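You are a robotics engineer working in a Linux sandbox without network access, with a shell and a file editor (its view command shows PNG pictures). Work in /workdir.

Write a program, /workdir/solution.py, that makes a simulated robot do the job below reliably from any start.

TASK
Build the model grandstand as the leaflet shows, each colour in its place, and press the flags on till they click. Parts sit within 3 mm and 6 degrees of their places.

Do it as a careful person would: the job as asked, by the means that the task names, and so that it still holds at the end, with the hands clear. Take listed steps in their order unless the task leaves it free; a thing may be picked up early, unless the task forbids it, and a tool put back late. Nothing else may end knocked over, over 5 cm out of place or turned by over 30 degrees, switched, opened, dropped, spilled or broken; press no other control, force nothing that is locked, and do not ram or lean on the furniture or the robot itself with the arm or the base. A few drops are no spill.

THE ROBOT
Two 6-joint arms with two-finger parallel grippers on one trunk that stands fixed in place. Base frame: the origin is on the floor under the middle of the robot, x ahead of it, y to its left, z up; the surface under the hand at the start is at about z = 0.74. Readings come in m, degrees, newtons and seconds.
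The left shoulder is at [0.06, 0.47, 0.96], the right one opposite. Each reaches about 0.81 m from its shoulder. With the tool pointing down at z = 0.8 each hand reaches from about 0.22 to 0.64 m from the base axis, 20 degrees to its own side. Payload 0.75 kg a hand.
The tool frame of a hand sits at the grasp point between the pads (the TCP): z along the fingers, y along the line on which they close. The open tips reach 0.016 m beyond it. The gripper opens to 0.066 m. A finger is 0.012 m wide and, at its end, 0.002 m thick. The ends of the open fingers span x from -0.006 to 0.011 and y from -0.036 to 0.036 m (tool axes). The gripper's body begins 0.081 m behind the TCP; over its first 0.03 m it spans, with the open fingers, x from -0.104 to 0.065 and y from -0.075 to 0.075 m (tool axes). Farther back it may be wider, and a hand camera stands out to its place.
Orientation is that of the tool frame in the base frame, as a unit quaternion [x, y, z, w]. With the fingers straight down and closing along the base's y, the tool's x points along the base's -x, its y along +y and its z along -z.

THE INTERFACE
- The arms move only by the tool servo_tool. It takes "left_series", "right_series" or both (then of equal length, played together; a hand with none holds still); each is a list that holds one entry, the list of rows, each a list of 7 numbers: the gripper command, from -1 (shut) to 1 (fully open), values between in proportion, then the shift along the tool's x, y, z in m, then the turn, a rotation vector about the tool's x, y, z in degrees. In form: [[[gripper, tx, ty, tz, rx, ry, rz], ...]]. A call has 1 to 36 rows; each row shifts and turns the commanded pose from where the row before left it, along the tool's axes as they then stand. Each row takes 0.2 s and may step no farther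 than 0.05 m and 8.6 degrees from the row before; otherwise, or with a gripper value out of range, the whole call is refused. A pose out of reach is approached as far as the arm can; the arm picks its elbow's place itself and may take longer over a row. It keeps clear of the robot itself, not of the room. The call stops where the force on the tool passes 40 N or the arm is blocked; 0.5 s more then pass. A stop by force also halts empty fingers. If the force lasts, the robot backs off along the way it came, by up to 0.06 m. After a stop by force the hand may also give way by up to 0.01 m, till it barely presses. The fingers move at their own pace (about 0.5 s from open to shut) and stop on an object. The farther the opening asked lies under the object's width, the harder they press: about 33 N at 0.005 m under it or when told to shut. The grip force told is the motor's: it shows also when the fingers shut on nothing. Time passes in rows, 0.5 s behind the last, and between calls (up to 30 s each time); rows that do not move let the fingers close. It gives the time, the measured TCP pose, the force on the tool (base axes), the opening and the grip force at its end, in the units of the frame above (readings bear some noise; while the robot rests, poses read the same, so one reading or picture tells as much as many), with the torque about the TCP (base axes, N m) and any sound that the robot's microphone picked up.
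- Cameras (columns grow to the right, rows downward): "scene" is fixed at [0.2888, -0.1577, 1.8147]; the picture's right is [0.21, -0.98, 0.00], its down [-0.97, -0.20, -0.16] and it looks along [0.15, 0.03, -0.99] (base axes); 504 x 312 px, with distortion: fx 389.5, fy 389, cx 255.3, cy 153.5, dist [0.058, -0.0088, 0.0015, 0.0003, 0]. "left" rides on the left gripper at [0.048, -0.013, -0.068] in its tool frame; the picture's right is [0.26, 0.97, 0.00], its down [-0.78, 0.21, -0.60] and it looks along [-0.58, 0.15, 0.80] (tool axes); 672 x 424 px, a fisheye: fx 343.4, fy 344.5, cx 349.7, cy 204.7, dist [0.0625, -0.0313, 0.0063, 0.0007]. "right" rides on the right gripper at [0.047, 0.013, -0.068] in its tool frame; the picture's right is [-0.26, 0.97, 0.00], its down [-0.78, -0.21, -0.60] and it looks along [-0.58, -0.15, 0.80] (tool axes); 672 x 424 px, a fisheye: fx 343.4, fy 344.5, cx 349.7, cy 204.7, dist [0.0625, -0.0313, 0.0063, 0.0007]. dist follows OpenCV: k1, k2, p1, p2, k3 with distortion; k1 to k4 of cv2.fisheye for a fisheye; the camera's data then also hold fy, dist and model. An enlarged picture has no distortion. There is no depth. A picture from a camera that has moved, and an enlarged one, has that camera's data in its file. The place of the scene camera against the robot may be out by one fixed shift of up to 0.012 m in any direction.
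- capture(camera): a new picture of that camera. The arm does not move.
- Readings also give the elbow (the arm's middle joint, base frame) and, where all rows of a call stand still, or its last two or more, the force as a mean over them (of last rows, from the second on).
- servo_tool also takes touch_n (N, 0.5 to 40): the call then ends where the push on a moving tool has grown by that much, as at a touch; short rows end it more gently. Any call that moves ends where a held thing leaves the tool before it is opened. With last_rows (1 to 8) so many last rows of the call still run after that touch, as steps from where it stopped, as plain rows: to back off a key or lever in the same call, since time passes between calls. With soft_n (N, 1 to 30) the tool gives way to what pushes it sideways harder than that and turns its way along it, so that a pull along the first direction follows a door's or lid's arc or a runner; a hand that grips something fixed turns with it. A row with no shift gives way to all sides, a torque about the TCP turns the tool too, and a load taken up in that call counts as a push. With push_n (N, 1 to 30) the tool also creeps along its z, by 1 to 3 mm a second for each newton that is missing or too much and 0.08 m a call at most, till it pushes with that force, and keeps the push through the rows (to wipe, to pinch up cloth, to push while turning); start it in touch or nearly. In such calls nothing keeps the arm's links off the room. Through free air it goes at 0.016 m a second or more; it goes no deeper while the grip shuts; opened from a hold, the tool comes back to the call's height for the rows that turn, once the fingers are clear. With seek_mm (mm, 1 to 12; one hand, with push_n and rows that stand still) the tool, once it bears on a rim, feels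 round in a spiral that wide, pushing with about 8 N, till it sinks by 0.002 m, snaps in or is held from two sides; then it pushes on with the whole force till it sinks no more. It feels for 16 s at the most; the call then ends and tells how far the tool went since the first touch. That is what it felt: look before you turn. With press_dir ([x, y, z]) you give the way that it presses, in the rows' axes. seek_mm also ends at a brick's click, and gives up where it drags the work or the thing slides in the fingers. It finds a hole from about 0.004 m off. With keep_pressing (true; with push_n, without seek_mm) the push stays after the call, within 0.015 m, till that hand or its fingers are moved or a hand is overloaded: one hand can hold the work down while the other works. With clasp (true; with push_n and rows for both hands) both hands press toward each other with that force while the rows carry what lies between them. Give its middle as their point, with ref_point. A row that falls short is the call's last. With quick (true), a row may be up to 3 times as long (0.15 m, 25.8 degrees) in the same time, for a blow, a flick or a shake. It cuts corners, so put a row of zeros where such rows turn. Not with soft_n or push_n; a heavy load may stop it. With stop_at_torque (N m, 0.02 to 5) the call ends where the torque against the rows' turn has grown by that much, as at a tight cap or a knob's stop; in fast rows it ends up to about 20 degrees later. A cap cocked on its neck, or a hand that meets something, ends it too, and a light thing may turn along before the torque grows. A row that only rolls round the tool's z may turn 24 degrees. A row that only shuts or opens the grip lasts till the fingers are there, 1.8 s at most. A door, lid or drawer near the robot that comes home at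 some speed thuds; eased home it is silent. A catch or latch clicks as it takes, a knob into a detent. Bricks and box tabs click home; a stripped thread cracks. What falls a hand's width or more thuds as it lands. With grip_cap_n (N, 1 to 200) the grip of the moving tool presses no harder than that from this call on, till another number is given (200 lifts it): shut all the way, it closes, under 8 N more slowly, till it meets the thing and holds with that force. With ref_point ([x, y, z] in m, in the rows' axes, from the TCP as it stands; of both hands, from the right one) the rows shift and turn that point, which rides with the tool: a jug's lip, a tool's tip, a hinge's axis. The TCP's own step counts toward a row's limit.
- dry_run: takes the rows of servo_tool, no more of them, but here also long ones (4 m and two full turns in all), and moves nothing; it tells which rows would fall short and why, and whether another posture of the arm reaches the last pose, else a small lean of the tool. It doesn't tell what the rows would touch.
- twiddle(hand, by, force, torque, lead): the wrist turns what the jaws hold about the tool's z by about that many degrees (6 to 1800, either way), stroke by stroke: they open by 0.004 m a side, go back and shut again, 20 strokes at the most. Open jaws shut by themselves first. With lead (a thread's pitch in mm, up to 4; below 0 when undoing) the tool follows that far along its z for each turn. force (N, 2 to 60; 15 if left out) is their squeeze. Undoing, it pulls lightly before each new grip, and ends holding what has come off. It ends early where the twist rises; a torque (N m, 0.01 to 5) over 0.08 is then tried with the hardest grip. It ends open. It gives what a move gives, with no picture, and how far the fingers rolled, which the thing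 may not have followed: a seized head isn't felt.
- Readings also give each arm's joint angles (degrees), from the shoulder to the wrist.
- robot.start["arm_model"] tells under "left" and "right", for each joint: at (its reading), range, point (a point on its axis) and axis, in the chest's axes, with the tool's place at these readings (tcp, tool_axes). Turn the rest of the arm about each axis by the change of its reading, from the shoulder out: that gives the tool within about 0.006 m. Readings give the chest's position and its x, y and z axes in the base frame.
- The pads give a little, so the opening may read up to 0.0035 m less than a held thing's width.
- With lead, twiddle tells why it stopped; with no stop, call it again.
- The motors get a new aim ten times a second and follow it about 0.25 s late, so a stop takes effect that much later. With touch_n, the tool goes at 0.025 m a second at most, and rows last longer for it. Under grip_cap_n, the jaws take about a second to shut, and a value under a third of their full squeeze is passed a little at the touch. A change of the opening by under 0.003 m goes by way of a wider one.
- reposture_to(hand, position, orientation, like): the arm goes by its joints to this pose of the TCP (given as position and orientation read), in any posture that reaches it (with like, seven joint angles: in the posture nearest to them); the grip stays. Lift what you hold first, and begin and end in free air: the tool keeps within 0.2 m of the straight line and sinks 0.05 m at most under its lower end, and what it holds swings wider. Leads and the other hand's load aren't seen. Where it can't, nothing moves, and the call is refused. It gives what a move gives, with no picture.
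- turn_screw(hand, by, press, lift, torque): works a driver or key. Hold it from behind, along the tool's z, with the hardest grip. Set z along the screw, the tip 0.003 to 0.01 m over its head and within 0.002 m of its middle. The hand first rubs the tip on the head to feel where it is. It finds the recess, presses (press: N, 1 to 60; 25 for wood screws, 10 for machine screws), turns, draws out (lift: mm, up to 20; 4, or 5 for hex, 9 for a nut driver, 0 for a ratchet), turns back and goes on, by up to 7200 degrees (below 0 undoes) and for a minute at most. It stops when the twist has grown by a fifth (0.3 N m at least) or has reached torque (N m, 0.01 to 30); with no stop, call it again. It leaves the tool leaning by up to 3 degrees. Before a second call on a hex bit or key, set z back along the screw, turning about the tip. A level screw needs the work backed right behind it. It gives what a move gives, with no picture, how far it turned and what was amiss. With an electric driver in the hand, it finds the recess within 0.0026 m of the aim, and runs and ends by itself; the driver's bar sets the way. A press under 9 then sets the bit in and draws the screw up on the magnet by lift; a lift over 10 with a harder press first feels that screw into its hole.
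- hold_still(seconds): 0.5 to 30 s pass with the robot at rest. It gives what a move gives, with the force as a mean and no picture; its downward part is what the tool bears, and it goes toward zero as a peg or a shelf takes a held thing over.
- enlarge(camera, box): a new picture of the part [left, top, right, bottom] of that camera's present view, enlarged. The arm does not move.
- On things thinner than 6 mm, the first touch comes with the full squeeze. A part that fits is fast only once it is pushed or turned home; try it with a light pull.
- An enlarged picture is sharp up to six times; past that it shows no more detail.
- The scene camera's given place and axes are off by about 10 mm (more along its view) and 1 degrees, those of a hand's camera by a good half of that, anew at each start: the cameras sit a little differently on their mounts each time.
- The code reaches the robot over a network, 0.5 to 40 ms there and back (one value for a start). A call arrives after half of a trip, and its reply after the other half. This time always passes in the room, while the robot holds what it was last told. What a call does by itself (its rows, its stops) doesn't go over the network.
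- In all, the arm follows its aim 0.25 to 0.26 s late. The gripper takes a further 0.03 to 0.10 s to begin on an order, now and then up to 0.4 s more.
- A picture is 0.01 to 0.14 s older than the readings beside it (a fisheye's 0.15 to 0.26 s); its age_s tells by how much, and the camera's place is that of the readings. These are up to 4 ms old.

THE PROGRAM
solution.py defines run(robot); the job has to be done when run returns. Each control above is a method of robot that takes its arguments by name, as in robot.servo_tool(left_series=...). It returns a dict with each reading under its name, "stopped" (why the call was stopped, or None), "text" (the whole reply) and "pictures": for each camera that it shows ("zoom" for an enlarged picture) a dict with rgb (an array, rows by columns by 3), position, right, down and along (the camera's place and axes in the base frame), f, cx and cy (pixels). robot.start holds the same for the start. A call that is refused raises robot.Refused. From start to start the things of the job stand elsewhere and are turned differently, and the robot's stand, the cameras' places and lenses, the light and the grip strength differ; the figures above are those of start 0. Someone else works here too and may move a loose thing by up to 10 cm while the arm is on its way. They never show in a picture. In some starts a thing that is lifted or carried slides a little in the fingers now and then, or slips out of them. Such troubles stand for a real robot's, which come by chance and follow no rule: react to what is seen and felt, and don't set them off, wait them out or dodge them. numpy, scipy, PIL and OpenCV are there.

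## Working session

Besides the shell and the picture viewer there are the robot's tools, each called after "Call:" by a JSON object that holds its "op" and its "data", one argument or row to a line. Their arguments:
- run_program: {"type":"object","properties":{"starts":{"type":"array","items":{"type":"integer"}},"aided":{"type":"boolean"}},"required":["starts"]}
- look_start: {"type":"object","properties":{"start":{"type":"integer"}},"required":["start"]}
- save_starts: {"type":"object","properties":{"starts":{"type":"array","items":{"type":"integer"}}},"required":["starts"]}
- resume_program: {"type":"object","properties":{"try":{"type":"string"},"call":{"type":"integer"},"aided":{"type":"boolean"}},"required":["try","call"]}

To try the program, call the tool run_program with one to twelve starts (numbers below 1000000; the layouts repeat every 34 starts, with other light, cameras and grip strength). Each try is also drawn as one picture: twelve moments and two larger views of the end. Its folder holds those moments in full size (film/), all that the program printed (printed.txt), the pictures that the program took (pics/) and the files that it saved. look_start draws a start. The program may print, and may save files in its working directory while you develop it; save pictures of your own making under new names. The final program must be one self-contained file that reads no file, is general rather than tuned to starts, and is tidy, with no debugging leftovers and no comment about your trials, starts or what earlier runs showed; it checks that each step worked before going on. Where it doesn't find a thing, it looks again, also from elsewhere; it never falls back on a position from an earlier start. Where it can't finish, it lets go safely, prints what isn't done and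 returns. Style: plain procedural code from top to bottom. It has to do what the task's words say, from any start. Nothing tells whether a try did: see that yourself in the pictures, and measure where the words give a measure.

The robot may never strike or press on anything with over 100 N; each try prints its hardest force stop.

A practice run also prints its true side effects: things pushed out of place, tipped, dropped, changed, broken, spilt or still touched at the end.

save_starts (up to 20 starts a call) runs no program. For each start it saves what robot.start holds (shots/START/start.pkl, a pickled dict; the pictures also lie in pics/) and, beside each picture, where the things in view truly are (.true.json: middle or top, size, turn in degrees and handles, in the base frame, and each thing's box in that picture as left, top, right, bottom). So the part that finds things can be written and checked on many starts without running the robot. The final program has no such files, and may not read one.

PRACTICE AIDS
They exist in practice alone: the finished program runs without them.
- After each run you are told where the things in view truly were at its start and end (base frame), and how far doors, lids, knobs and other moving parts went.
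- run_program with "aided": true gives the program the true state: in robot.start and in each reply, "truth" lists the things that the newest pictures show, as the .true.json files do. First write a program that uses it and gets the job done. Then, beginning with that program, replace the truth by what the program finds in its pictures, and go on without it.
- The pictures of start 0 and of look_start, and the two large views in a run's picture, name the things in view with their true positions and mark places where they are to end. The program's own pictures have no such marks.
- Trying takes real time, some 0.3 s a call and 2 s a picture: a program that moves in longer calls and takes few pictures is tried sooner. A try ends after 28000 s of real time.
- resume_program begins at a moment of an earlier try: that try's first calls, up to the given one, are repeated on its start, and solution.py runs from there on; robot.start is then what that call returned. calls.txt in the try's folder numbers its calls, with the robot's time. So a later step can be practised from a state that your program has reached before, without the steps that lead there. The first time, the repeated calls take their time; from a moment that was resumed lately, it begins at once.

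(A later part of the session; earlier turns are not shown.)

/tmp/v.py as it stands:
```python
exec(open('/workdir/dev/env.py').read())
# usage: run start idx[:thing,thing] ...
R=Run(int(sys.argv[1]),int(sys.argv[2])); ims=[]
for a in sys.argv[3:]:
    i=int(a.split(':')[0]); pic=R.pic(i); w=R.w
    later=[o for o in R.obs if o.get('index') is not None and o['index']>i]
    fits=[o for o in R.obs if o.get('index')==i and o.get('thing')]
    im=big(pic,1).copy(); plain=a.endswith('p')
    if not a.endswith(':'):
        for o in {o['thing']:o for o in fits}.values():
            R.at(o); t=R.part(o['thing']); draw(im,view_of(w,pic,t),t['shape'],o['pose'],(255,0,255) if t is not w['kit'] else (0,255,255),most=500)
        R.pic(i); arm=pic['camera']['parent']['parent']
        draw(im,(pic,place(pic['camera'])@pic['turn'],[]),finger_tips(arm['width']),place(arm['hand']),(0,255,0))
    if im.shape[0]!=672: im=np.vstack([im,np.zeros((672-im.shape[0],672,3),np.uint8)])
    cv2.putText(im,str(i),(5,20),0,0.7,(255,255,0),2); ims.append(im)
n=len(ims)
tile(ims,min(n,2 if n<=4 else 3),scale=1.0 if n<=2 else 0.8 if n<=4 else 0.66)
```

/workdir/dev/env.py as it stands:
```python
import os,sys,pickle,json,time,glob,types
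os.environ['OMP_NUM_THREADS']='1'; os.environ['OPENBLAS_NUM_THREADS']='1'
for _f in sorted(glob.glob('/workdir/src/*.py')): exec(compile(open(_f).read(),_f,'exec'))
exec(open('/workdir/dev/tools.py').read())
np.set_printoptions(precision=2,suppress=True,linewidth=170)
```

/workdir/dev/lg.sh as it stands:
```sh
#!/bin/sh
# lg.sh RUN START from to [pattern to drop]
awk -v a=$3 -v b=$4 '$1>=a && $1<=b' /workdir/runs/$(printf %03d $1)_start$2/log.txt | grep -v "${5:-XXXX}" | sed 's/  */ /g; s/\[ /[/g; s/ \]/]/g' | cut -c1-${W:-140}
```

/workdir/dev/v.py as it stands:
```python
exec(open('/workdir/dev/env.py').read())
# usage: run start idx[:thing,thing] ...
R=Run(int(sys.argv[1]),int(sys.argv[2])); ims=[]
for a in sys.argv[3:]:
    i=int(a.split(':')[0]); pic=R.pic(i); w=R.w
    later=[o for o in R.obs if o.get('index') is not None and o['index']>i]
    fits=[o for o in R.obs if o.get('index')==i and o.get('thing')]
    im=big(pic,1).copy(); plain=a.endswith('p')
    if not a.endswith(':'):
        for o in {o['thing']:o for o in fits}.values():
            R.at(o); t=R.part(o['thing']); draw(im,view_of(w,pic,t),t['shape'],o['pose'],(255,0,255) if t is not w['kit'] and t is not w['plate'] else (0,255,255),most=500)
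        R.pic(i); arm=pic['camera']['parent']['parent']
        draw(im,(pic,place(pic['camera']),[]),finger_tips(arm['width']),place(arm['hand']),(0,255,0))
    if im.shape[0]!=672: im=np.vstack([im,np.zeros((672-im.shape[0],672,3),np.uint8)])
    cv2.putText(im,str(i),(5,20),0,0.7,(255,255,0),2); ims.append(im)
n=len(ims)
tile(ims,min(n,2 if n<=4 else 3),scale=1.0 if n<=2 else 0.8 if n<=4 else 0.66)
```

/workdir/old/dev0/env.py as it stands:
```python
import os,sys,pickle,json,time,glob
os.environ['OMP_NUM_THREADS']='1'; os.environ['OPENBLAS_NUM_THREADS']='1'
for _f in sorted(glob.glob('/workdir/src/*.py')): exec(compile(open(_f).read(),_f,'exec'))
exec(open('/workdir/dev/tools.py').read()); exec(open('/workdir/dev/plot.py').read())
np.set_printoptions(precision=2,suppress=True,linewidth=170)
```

```bash
cd /workdir && python dev/v.py 27 35 467 468 479 480
```

```text
(no output)
```

View /tmp/m.png

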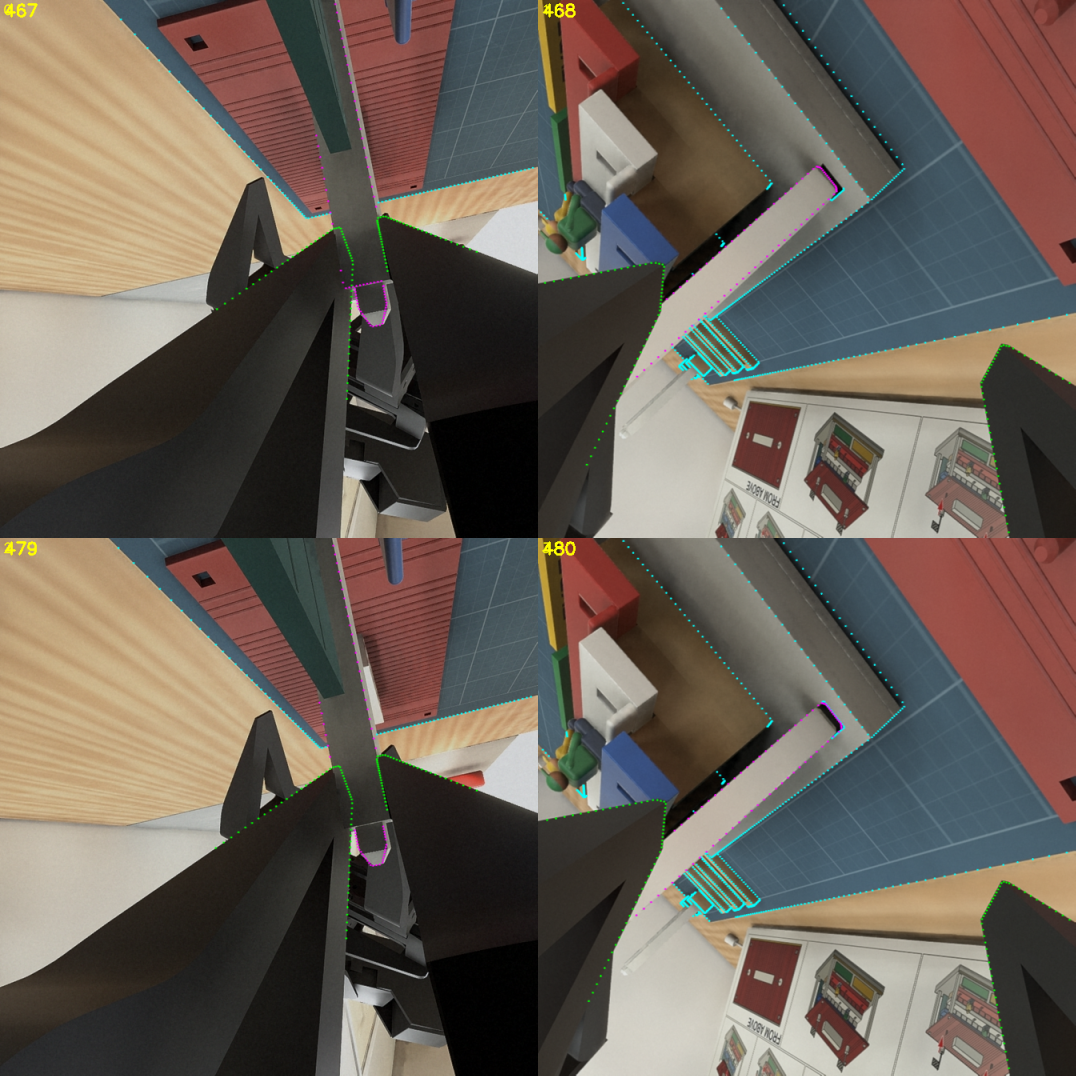

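```bash
cd /workdir && W=190 dev/lg.sh 26 15 812 850 'base plate\| kit ' | head -60; sed -n 108,298p src/e_world.py
```

```text
 813 1502.3 fit 812 R front right post score 0.45 n 90 strain 12.2 d [-0.15 0.2 -1.01 0.09 0.25 -0.81] sd [2.24 0.22 0.31 0.16 1.16 0.79]
 813 1502.3 fit 813 L front right post score 0.55 n 232 strain 16.1 d [-4.32 0.38 1.32 0.35 3.71 -0.43] sd [0.22 0.18 0.08 0.17 0.21 0.49]
 813 1502.3 fit 812 R front right post score 0.54 n 107 strain 1.4 d [-5.04 1.02 -0.12 0.64 4.62 5.69] sd [2.54 0.52 0.45 0.41 1.94 0.55]
 813 1502.3 fit 813 L front right post score 0.71 n 232 strain 1.4 d [0.45 -0.31 0.44 -0.14 -0.32 0.05] sd [0.25 0.16 0.07 0.13 0.21 0.4]
 813 1502.3 fit 813 L front right post score 0.71 n 232 strain 1.3 d [-4.88 0.48 0.27 0.2 4.68 5.47] sd [0.35 0.26 0.15 0.59 0.82 0.61]
 813 1502.3 fit 812 R front right post score 0.50 n 86 strain 1.2 d [1.19 0.31 -0.22 0.34 -0.4 0.11] sd [0.61 0.16 0.24 0.12 0.25 0.48]
 814 1507.1 drive r 9 free miss [-2.78 0.74 -2.37] 0.46 F [0.2 -0.4 2.1] w 8.8
 815 1509.7 drive r 6 free miss [-0.95 1.65 1.21] 0.51 F [-5.3 -2.5 4.] w 8.8
 817 1509.7 fit 816 R front right post score 0.54 n 92 strain 0.4 d [0.1 0.01 0.05 0.02 -0.03 -0.16] sd [0.48 0.11 0.19 0.08 0.2 0.36]
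 817 1509.7 fit 817 L front right post score 0.74 n 144 strain 15.6 d [-0.39 0.14 0.73 0.24 0.61 -0.19] sd [0.28 0.29 0.25 0.11 0.13 0.29]
 817 1509.7 fit 816 R front right post score 0.57 n 91 strain 0.2 d [-0.82 0.27 -0.59 0.08 -0.44 -1.5] sd [4.56 0.64 1.03 0.24 1.43 2.39]
 817 1509.7 fit 817 L front right post score 0.78 n 144 strain 6.6 d [0.33 -0.07 1.34 0.2 1.2 0.8] sd [0.34 0.34 0.3 0.14 0.16 0.37]
 817 1509.7 fit 817 L front right post score 0.79 n 144 strain 0.2 d [0.24 0.91 1.41 0.57 0.47 -1.06] sd [1.05 1.07 0.83 1.04 1.02 0.45]
 817 1509.7 fit 816 R front right post score 0.53 n 93 strain 1.4 d [-0.39 -0.9 -0.8 -0.41 0.37 0.29] sd [0.52 0.13 0.21 0.11 0.18 0.39]
 817 1509.7 off front right post [1.12 2.57 17.48 0.55 0.8 -0.61]
 818 1513.4 drive r 5 free miss [-1.59 -0.54 -2.16] 0.51 F [-5.4 -0.8 4.1] w 8.8
 819 1515.9 drive r 6 CONTACT miss [0.79 0.83 3.6] 0.38 F [-5.8 -2.3 7.1] w 8.8
 821 1515.9 fit 820 R front right post score 0.52 n 91 strain 0.1 d [-0.49 0.02 -0.05 0.04 0.26 0.] sd [1.54 0.29 0.27 0.19 0.84 0.67]
 821 1515.9 fit 821 L front right post score 0.84 n 127 strain 1.1 d [-0.26 0.26 -0.06 0.04 0.16 -0.57] sd [0.31 0.3 0.31 0.14 0.15 0.34]
 821 1515.9 fit 820 R front right post score 0.55 n 91 strain 0.4 d [-6.55 1. 0.65 0.67 4.25 -1.29] sd [4.1 0.56 1.24 0.23 1.3 2.1]
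 821 1515.9 fit 821 L front right post score 0.84 n 126 strain 14.7 d [5.87 -0.57 -0.27 -0.61 -3.77 0.71] sd [0.32 0.32 0.34 0.14 0.15 0.35]
 821 1515.9 fit 821 L front right post score 0.86 n 125 strain 0.1 d [-0.06 0.99 -0.39 0.23 0.28 -0.86] sd [1.06 1.08 0.97 1. 0.98 0.41]
 821 1515.9 fit 820 R front right post score 0.53 n 90 strain 4.3 d [-1.77 -0.64 -0.18 -0.05 0.11 -0.06] sd [0.57 0.13 0.23 0.11 0.18 0.36]
 821 1515.9 off front right post [-0.56 -0.21 10.72 0.47 0.48 -0.5]
 822 1520.1 drive r 8 CONTACT miss [1.87 -0.07 4.15] 0.44 F [-5.1 -1.1 9.1] w 8.8
 824 1520.1 fit 823 R front right post score 0.55 n 91 strain 0.1 d [-0.53 -0.14 0.01 -0.08 0.3 -0.] sd [1.54 0.27 0.27 0.17 0.84 0.64]
 824 1520.1 fit 824 L front right post score 0.82 n 127 strain 1.0 d [0.17 0.2 -0.13 0.03 0.06 -0.35] sd [0.31 0.31 0.32 0.14 0.15 0.33]
 824 1520.1 fit 823 R front right post score 0.58 n 90 strain 0.2 d [-4.99 0.49 0.31 0.29 3.02 -0.85] sd [4.43 0.58 1.24 0.27 1.83 2.12]
 824 1520.1 fit 824 L front right post score 0.82 n 128 strain 3.5 d [4.64 -0.38 -0.21 -0.35 -2.64 0.51] sd [0.31 0.31 0.34 0.13 0.14 0.35]
 824 1520.1 fit 824 L front right post score 0.83 n 127 strain 0.1 d [0.17 0.59 0.22 0.01 0.3 -0.51] sd [1.07 1.1 0.98 1.04 1.01 0.43]
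 824 1520.1 fit 823 R front right post score 0.56 n 90 strain 1.6 d [-1.08 -0.59 -0.35 -0.01 0.05 0.08] sd [0.54 0.13 0.22 0.1 0.17 0.37]
 824 1520.1 off front right post [0.07 -1.36 10.55 0.13 0.18 -0.54]
 825 1524.7 drive r 8 CONTACT miss [1.5 0.64 3.92] 0.76 F [-6. -2.5 7.9] w 8.8
 827 1524.7 fit 826 R front right post score 0.50 n 91 strain 0.3 d [-0.75 0.43 0.01 0.23 0.4 0.24] sd [1.56 0.28 0.27 0.19 0.86 0.66]
 827 1524.7 fit 827 L front right post score 0.83 n 124 strain 1.1 d [-0.93 0.5 0.13 0.13 0.7 -0.45] sd [0.4 0.4 0.42 0.14 0.15 0.35]
 827 1524.7 fit 826 R front right post score 0.58 n 85 strain 2.4 d [-18.29 3.35 3.27 1.94 11.62 -2.8] sd [3.97 0.4 1.55 0.19 1.34 1.91]
 827 1524.7 fit 827 L front right post score 0.20 n 148 strain 1.8 d [-1.96 0.44 -1.35 -0.03 -0.24 -1.05] sd [0.55 0.62 0.62 0.16 0.21 0.66]
 827 1524.7 fit 827 L front right post score 0.76 n 151 strain 0.1 d [-1.23 1.34 1.09 0.53 0.93 -0.35] sd [1.11 1.13 0.92 1.05 1.03 0.46]
 827 1524.7 fit 826 R front right post score 0.51 n 90 strain 1.2 d [-0.35 -0.84 -0.84 -0.24 0.2 0.21] sd [0.62 0.15 0.31 0.11 0.19 0.41]
 827 1524.7 off front right post [0.18 1.06 10.52 0.75 0.53 -0.53]
 828 1529.6 drive r 10 CONTACT miss [1.46 0.09 5.04] 0.63 F [-6.2 -2.9 9.1] w 8.8
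 830 1529.6 fit 829 R front right post score 0.52 n 90 strain 0.5 d [-0.8 -0.23 -0.05 -0.02 0.39 0.3] sd [1.54 0.27 0.3 0.18 0.85 0.66]
 830 1529.6 fit 830 L front right post score 0.83 n 126 strain 0.5 d [-0.1 0.07 0.21 0.05 0.17 -0.34] sd [0.43 0.43 0.41 0.15 0.16 0.34]
 830 1529.6 fit 829 R front right post score 0.54 n 90 strain 0.1 d [-4. 0.21 0.2 0.26 2.39 -0.23] sd [4.5 0.59 1.34 0.29 2. 2.17]
 830 1529.6 fit 830 L front right post score 0.83 n 126 strain 1.6 d [3.1 -0.39 0.05 -0.23 -1.82 0.24] sd [0.45 0.45 0.43 0.15 0.16 0.37]
 830 1529.6 fit 830 L front right post score 0.83 n 126 strain 0.0 d [-0.77 -0.06 0.3 -0.1 0.67 -0.25] sd [1.1 1.12 0.99 1.07 1.05 0.43]
 830 1529.6 fit 829 R front right post score 0.52 n 90 strain 0.6 d [-0.24 -0.11 -0.33 0.11 -0.14 0.2] sd [0.65 0.15 0.32 0.12 0.2 0.39]
 830 1529.6 off front right post [0.54 -1.04 10.88 0.2 -0.07 -0.25]
 831 1533.3 drive r 4 CONTACT miss [-0.57 -0.16 1.07] 0.32 F [4. 1.9 -6.1] w 8.8
 832 1534.9 drive r 2 free miss [-0.86 -0.66 -0.61] 0.44 F [-1.1 0. 3.9] w 8.8
 833 1537.4 drive r 6 free miss [-0.24 -0.08 0.51] 0.35 F [-4. -0.7 4.5] w 8.8
 835 1537.4 fit 834 R front right post score 0.51 n 91 strain 0.4 d [-0.48 -0.54 0.05 -0.43 0.28 0.02] sd [1.58 0.28 0.32 0.19 0.87 0.68]
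 835 1537.4 fit 835 L front right post score 0.81 n 144 strain 0.8 d [0.06 0.15 0.47 -0. -0.16 -0.1] sd [0.48 0.47 0.4 0.15 0.17 0.36]
 835 1537.4 fit 834 R front right post score 0.55 n 88 strain 0.7 d [-9.38 0.91 1.23 0.47 5.97 -2.19] sd [4.61 0.5 1.57 0.29 2.28 1.99]
 835 1537.4 fit 835 L front right post score 0.81 n 144 strain 7.6 d [9.36 -0.6 0.54 -0.7 -6.04 2.04] sd [0.52 0.5 0.42 0.16 0.18 0.39]
 835 1537.4 fit 835 L front right post score 0.81 n 146 strain 0.1 d [-0.01 -0.01 0.83 -0.27 -0.05 -0.2] sd [1.1 1.09 0.86 1.05 1.06 0.45]
 835 1537.4 fit 834 R front right post score 0.50 n 91 strain 0.6 d [0.02 -0.65 -0.63 -0.25 0.2 0.12] sd [0.69 0.15 0.36 0.11 0.21 0.42]
 835 1537.4 off front right post [-0.37 0.04 16.3 -0.24 0.15 -0.04]
 836 1541.8 drive r 7 CONTACT miss [1.36 -0.15 3.45] 0.45 F [-6.5 -2.1 8.3] w 8.8
 838 1541.8 fit 837 R front right post score 0.50 n 90 strain 0.1 d [-0.14 0.05 -0.03 0.04 0.13 -0.15] sd [1.61 0.28 0.32 0.19 0.89 0.68]
        add(name + " frame", frame, "wood", plate, (0, y, -SINK), stand)
    pegs = (-40, 40, -20)
    rows = [add(paint + " row", row_shape(pegs[k]), paint, plate, (26 * k - 26, 0, 28 + 17 * k - SINK), after=parts[:3])
            for k, paint in enumerate(("red", "white", "blue"))]
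    for row, peg, paint in zip(rows, pegs, ("yellow", "green", "orange")):
        add(paint + " figure", figure, paint, row, (0, peg, 9), after=[row])
    add("wall", panel_shape(97, 100), "teal", plate, (53, 0, -SINK), WALL_STAND)
    for paint, y, stand in zip(("yellow", "green"), (51, -51), BOARD_STANDS):
        add(paint + " board", board, paint, plate, (-53, y, -SINK), stand)
    for corner, stand, name in zip(CORNERS, POST_STANDS, ("back left", "front left", "back right", "front right")):
        add(name + " post", post, "white", plate, (*corner, -SINK), stand)
    roof = add("roof", roof_shape(), "red", plate, (0, 0, 112 - SINK), after=parts[:])
    for y, name in ((81, "left"), (-81, "right")):
        add(name + " flag", flag, "white", roof, (0, y, 4), after=[roof], clicks=True)
    return parts


def make_world(robot):
    world = dict(robot=robot, cov=np.zeros((0, 0)), things=[], room=room_solids(),
                 trunk=box((-150, 168), (-560, 560), (600, 890)), link=box((-38, 38), (-38, 38), (-30, 330)))
    world["arms"] = [add_arm(world, robot.start, name) for name in ("left", "right")]
    world["kit"] = add_thing(world, None, pose((0, 0, TABLE_TOP - TABLE * MM)), np.zeros((6, 6)),
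                             name="kit", shape=kit_shape(), known=False)
    world["plate"] = add_thing(world, world["kit"], np.eye(4), CREEP, name="base plate", shape=plate_shape(), known=True)
    world["parts"] = add_parts(world)
    world["leaflet"] = add_thing(world, world["kit"], pose(np.array([180, 0, TABLE + 2]) * MM, (0, -62, 0)), np.zeros((6, 6)),
                                 name="leaflet", shape=leaflet_shape(), known=True)
    return world


def other_arm(world, arm):
    return world["arms"][arm is world["arms"][0]]


def gripper_solids(T, width, margin=0.0):
    return [placed(piece, T @ pose((0, side * width / 2, 0)), margin) for piece, side, _ in gripper()]


def arm_solids(world, arm, T, margin=0.0):
    """The gripper and the two links of an arm whose tool has the pose T."""
    _, elbow, wrist, axes = forward(arm, joints_for(arm, T)[0])
    solids = gripper_solids(T, arm["width"], margin)
    for a, b in ((arm["shoulder"], elbow), (elbow, wrist)):
        z = unit(b - a)
        solids.append(placed(world["link"], poses(np.c_[np.cross(axes[0], z), axes[0], z], a), margin))
    return solids


def obstacles(world, *without):
    """All that is known to stand around, the arms apart."""
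    if not world["kit"]["known"]:
        return [world["trunk"], box((150, 900), (-700, 700), (700, 880))]
    solids = [placed(world["trunk"], np.eye(4))] + [placed(s, place(world["kit"]), 0, paint) for s, paint in zip(world["room"], ("wood", "any"))]
    for thing in [world["kit"], world["plate"], world["leaflet"]] + world["parts"]:
        if thing["known"] and not any(thing is other for other in without):
            T, shape = place(thing), thing["shape"]
            frail = shape.get("frail") and not thing["built"]
            solids += [placed(s, T, 0, thing["paint"] if paint == "own" else paint, frail) for s, paint in zip(shape["bulk"], shape["paints"])]
    return solids


def standing(world, solids):
    """Those of the solids that rise above the mat."""
    floor = place(world["kit"])[2, 3] + (MAT + 2) * MM
    return [s for s in solids if s["corners"][:, 2].max() > floor]


# ---------------------------------------------------------------- looking

def take_picture(world, arm, point=None, half=None):
    """A picture by the arm's camera: whole, or enlarged to about `half` on all sides of a point."""
    if point is None:
        pic = world["robot"].capture(camera=arm["name"])["pictures"][arm["name"]]
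    else:
        whole, P = world["robot"].start["pictures"][arm["name"]], moved(inv(place(arm["camera"])), point)
        size = np.array(whole["rgb"].shape[1::-1])
        half = np.clip(half / norm(P) * whole["f"], 45, size[1] / 2 - 1)
        middle = np.clip(to_pixels(whole, P), half, size - half)
        frame = [int(v) for v in np.r_[middle - half, middle + half]]
        pic = world["robot"].enlarge(camera=arm["name"], box=frame)["pictures"]["zoom"]
    return dict(pic, camera=arm["camera"])


def view_of(world, pic, thing):
    """The picture, its camera's pose, and what may hide the thing in it."""
    blockers = standing(world, obstacles(world, thing)) if world["kit"]["known"] else []
    for arm in world["arms"]:
        if pic["camera"] is arm["camera"]:
            blockers += gripper_solids(place(arm["hand"]), arm["width"], 0.7 * MM)[:8]
        else:
            blockers += arm_solids(world, arm, place(arm["hand"]), 1.5 * MM)
    return pic, place(pic["camera"]), blockers


def match(world, thing, pic, around=None):
    """Fits the thing to the picture, within what is believed about its pose and the camera's."""
    H = relative(world, thing, pic["camera"])
    prior = H @ world["cov"] @ H.T + spread(0.04, 0.02)
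    result = fit(view_of(world, pic, thing), thing["shape"], place(thing), prior, around)
    return dict(result, H=H, prior=prior, seen=inv(place(pic["camera"])) @ result["pose"])


def learn(world, thing, camera, result):
    """The Kalman update by a fit."""
    gain = world["cov"] @ result["H"].T @ np.linalg.inv(result["prior"])
    for _ in range(2):
        change = gain @ twist_of(inv(place(thing)) @ place(camera) @ result["seen"])
        for other in world["things"]:
            if "errors" in other:
                other["errors"] = other["errors"] + change[other["slot"]]
                locate(other)
            else:
                other["local"] = other["local"] @ from_twist(change[other["slot"]])
    cov = world["cov"] - gain @ (result["prior"] - result["cov"]) @ gain.T
    world["cov"] = (cov + cov.T) / 2


def weigh(world, sightings, doubts):
    """Takes in sightings of one moment, each a thing and a picture. If one fits badly, they are tried again with
    each doubt: a handicap, and things with more spread of their poses. Gives the fits of the best try."""
    def belief():
        return world["cov"].copy(), [dict(each) for each in world["things"]]

    def believe(cov, things):
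        world["cov"] = cov.copy()
        for each, fields in zip(world["things"], things):
            each.update(fields)

    def attempt(sightings, handicap):
        results = []
        for thing, pic in sightings:
            result = match(world, thing, pic)
            if result["count"] >= 30:
                results.append(dict(result, thing=thing, pic=pic))
                if result["score"] > 0.4:
                    learn(world, thing, pic["camera"], result)
        weights = np.array([min(result["count"], 200) for result in results])
        merit = weights @ [result["score"] - 0.003 * result["strain"] for result in results] / max(weights.sum(), 1)
        return dict(results=results, merit=merit - handicap, belief=belief())

    before = belief()
    best = attempt(sightings, 0)
    sightings = [(result["thing"], result["pic"]) for result in best["results"]]
    for handicap, doubt in doubts:
        if best["merit"] + handicap < 0.85 and any(result["score"] < 0.6 or result["strain"] > 25 for result in best["results"]):
            for order in itertools.permutations(sightings):
                believe(*before)
                for thing, cov in doubt:
                    loosen(world, thing, cov)
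                other = attempt(order, handicap)
                best = other if other["merit"] > max(0.35, best["merit"]) else best
    believe(*best["belief"])
    return best["results"]


def observe(world, thing, pics, doubt=None):
    """Measures a thing in pictures. Gives how well it fits, from 0 to 1, or None where too little of it shows."""
    results = weigh(world, [(thing, pic) for pic in pics], [] if doubt is None else [(0.05, [(thing, doubt)])])
    return np.mean([result["score"] for result in results]) if results else None


def find_plate(world, pic):
    """Searches a picture for the base plate all around its believed place, in case it has been pushed far."""
    plate, doubt = world["plate"], spread((12, 12, 2), (0.6, 0.6, 5))
    view, steps = view_of(world, pic, plate), np.linspace(-0.09, 0.09, 7)
    fits = [fit(view, plate["shape"], place(plate) @ pose((x, y, 0)), doubt) for x in steps for y in steps]
    best = max(fits, key=lambda result: explained(view, plate["shape"], result["pose"]))
    if best["score"] > 0.6 and best["count"] > 200:
        flat = twist_of(inv(place(world["kit"])) @ best["pose"]) * (1, 1, 0, 0, 0, 1)
        assume(world, plate, world["kit"], from_twist(flat), spread((3, 3, 0), (0, 0, 1)))
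        observe(world, plate, [pic])


def observe_kit(world, pic):
    """Measures the base plate and the mat, first the one that shows more. The plate may have slid on the mat."""
    plate, hand = world["plate"], (pic["camera"]["parent"], spread(5, 1.2))
    things = sorted((plate, world["kit"]), key=lambda thing: -len(visible_edges(view_of(world, pic, thing), thing["shape"], place(thing), 500)[0]))
    results = weigh(world, [(thing, pic) for thing in things], [(0.05, [hand]), (0.11, [hand, (plate, spread((7, 7, 0), (0, 0, 2)))])])
    if any(result["thing"] is plate and result["count"] > 200 and result["score"] < 0.33 for result in results):
        find_plate(world, take_picture(world, pic["camera"]["parent"]["parent"]))


def observe_fingers(world, arm, pic):
    """Finds the camera's place on the hand from the outline of the open fingers."""
    hand, camera = arm["hand"], arm["camera"]
    H = relative(world, hand, camera)
    prior = H @ world["cov"] @ H.T + spread((0.7, 0.2, 0.7), 0.2)
    result = fit((pic, place(camera), []), finger_tips(arm["width"]), place(hand), prior)
    if result["score"] > 0.5:
        learn(world, hand, camera, dict(result, H=H, prior=prior, seen=inv(place(camera)) @ result["pose"]))
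    return result["score"] > 0.5
```

```bash
cd /workdir && python dev/v.py 26 15 823 824 829 830; sed -n 1,98p src/e_world.py
```

```text
# ---------------------------------------------------------------- what is believed about the world
# Every thing has a pose in its parent's frame. One Kalman filter holds the errors of all these poses and of the arms.

FRICTION = np.array([0.16, 0.82, 0.28, 0.14, 0.14, 0.12])
WOBBLE = spread(1.8, 0.45)
SNUG = spread(0.2, 0.5)
CREEP = spread((0.2, 0.2, 0), (0, 0, 0.05))


def add_thing(world, parent, local, cov, **fields):
    first = len(world["cov"])
    world["cov"] = block_diag(world["cov"], cov)
    thing = dict(parent=parent, local=local, slot=slice(first, first + len(cov)), gain=np.eye(6), **fields)
    world["things"].append(thing)
    return thing


def place(thing):
    return thing["local"] if thing["parent"] is None else place(thing["parent"]) @ thing["local"]


def levers(world, thing):
    """The twist of a thing, in the robot's frame, per unit of each error."""
    H = np.zeros((6, len(world["cov"])))
    while thing is not None:
        H[:, thing["slot"]] = adjoint(place(thing)) @ thing["gain"]
        thing = thing["parent"]
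    return H


def relative(world, thing, other):
    """The twist of a thing against another, in its own frame, per unit of each error."""
    return adjoint(inv(place(thing))) @ (levers(world, thing) - levers(world, other))


def loosen(world, thing, cov):
    world["cov"][thing["slot"], thing["slot"]] += cov


def assume(world, thing, parent, local, cov):
    """Gives a thing a new pose and forgets the old one."""
    thing.update(parent=parent, local=local)
    world["cov"][thing["slot"]] = world["cov"][:, thing["slot"]] = 0
    loosen(world, thing, cov)


def attach(world, thing, parent):
    """From now on the thing moves with another parent."""
    F = np.eye(len(world["cov"]))
    F[thing["slot"]] = relative(world, thing, parent)
    world["cov"] = F @ world["cov"] @ F.T
    thing.update(local=inv(place(parent)) @ place(thing), parent=parent)


def spread_about(frame, shift_mm, turn_deg):
    """The covariance of a thing's twist, from standard deviations in a frame that has a pose in the thing's."""
    return adjoint(frame) @ spread(shift_mm, turn_deg) @ adjoint(frame).T


def locate(arm):
    """Sets the arm's pose, and how it depends on the arm's errors, from the joint readings."""
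    arm["local"] = true_tool(arm, arm["errors"])
    steps = [inv(arm["local"]) @ true_tool(arm, arm["errors"] + step) for step in np.eye(13) * 1e-5]
    arm["gain"] = np.array([twist_of(step) for step in steps]).T / 1e-5


def note(world, arm, reply):
    """Takes in a reply. What the arm's errors don't explain about the hand's pose fades as it moves on."""
    before, hand = arm["local"], arm["hand"]
    arm["reading"] = tool_reading(reply, arm["name"])
    arm["joints"], arm["width"] = joints_for(arm, arm["reading"])[0], reply[arm["name"] + "_width"]
    locate(arm)
    step = inv(before) @ arm["local"]
    kept = np.exp(-norm(step[:3, 3]) / 0.25 - norm(turn_of(step)) / 60 - 0.002)
    hand["local"] = from_twist(kept * twist_of(hand["local"]))
    world["cov"][hand["slot"]] *= kept
    world["cov"][:, hand["slot"]] *= kept
    loosen(world, hand, (1 - kept ** 2) * WOBBLE)


def add_arm(world, start, name):
    cov = np.diag(np.r_[[0.005] * 3, 1.0, 1.5, 1.5, 2.5, 2.5, 4, [0.7] * 4] ** 2)
    arm = add_thing(world, None, tool_reading(start, name), cov, errors=np.zeros(13), grip=1.0, held=None, grasp=None,
                    **arm_build(start, name))
    arm["lag"], arm["lag doubt"] = np.c_[np.zeros(6), FRICTION], np.array([np.diag([0.1, 0.2 * f]) ** 2 for f in FRICTION])
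    mount = inv(tool_reading(start, name)) @ camera_reading(start["pictures"][name])
    arm["hand"] = add_thing(world, arm, np.eye(4), WOBBLE)
    arm["camera"] = add_thing(world, arm["hand"], mount, spread((4, 4, 8), 0.6), white=np.array([0.04, -0.09, 5.1]))
    note(world, arm, start)
    arm["command"] = forward(arm, arm["joints"] + droop(arm, arm["joints"]))[0]
    return arm


def add_parts(world):
    """The parts in the leaflet's order, each with its place, and with its stand where it has one."""
    plate, parts = world["plate"], []
```

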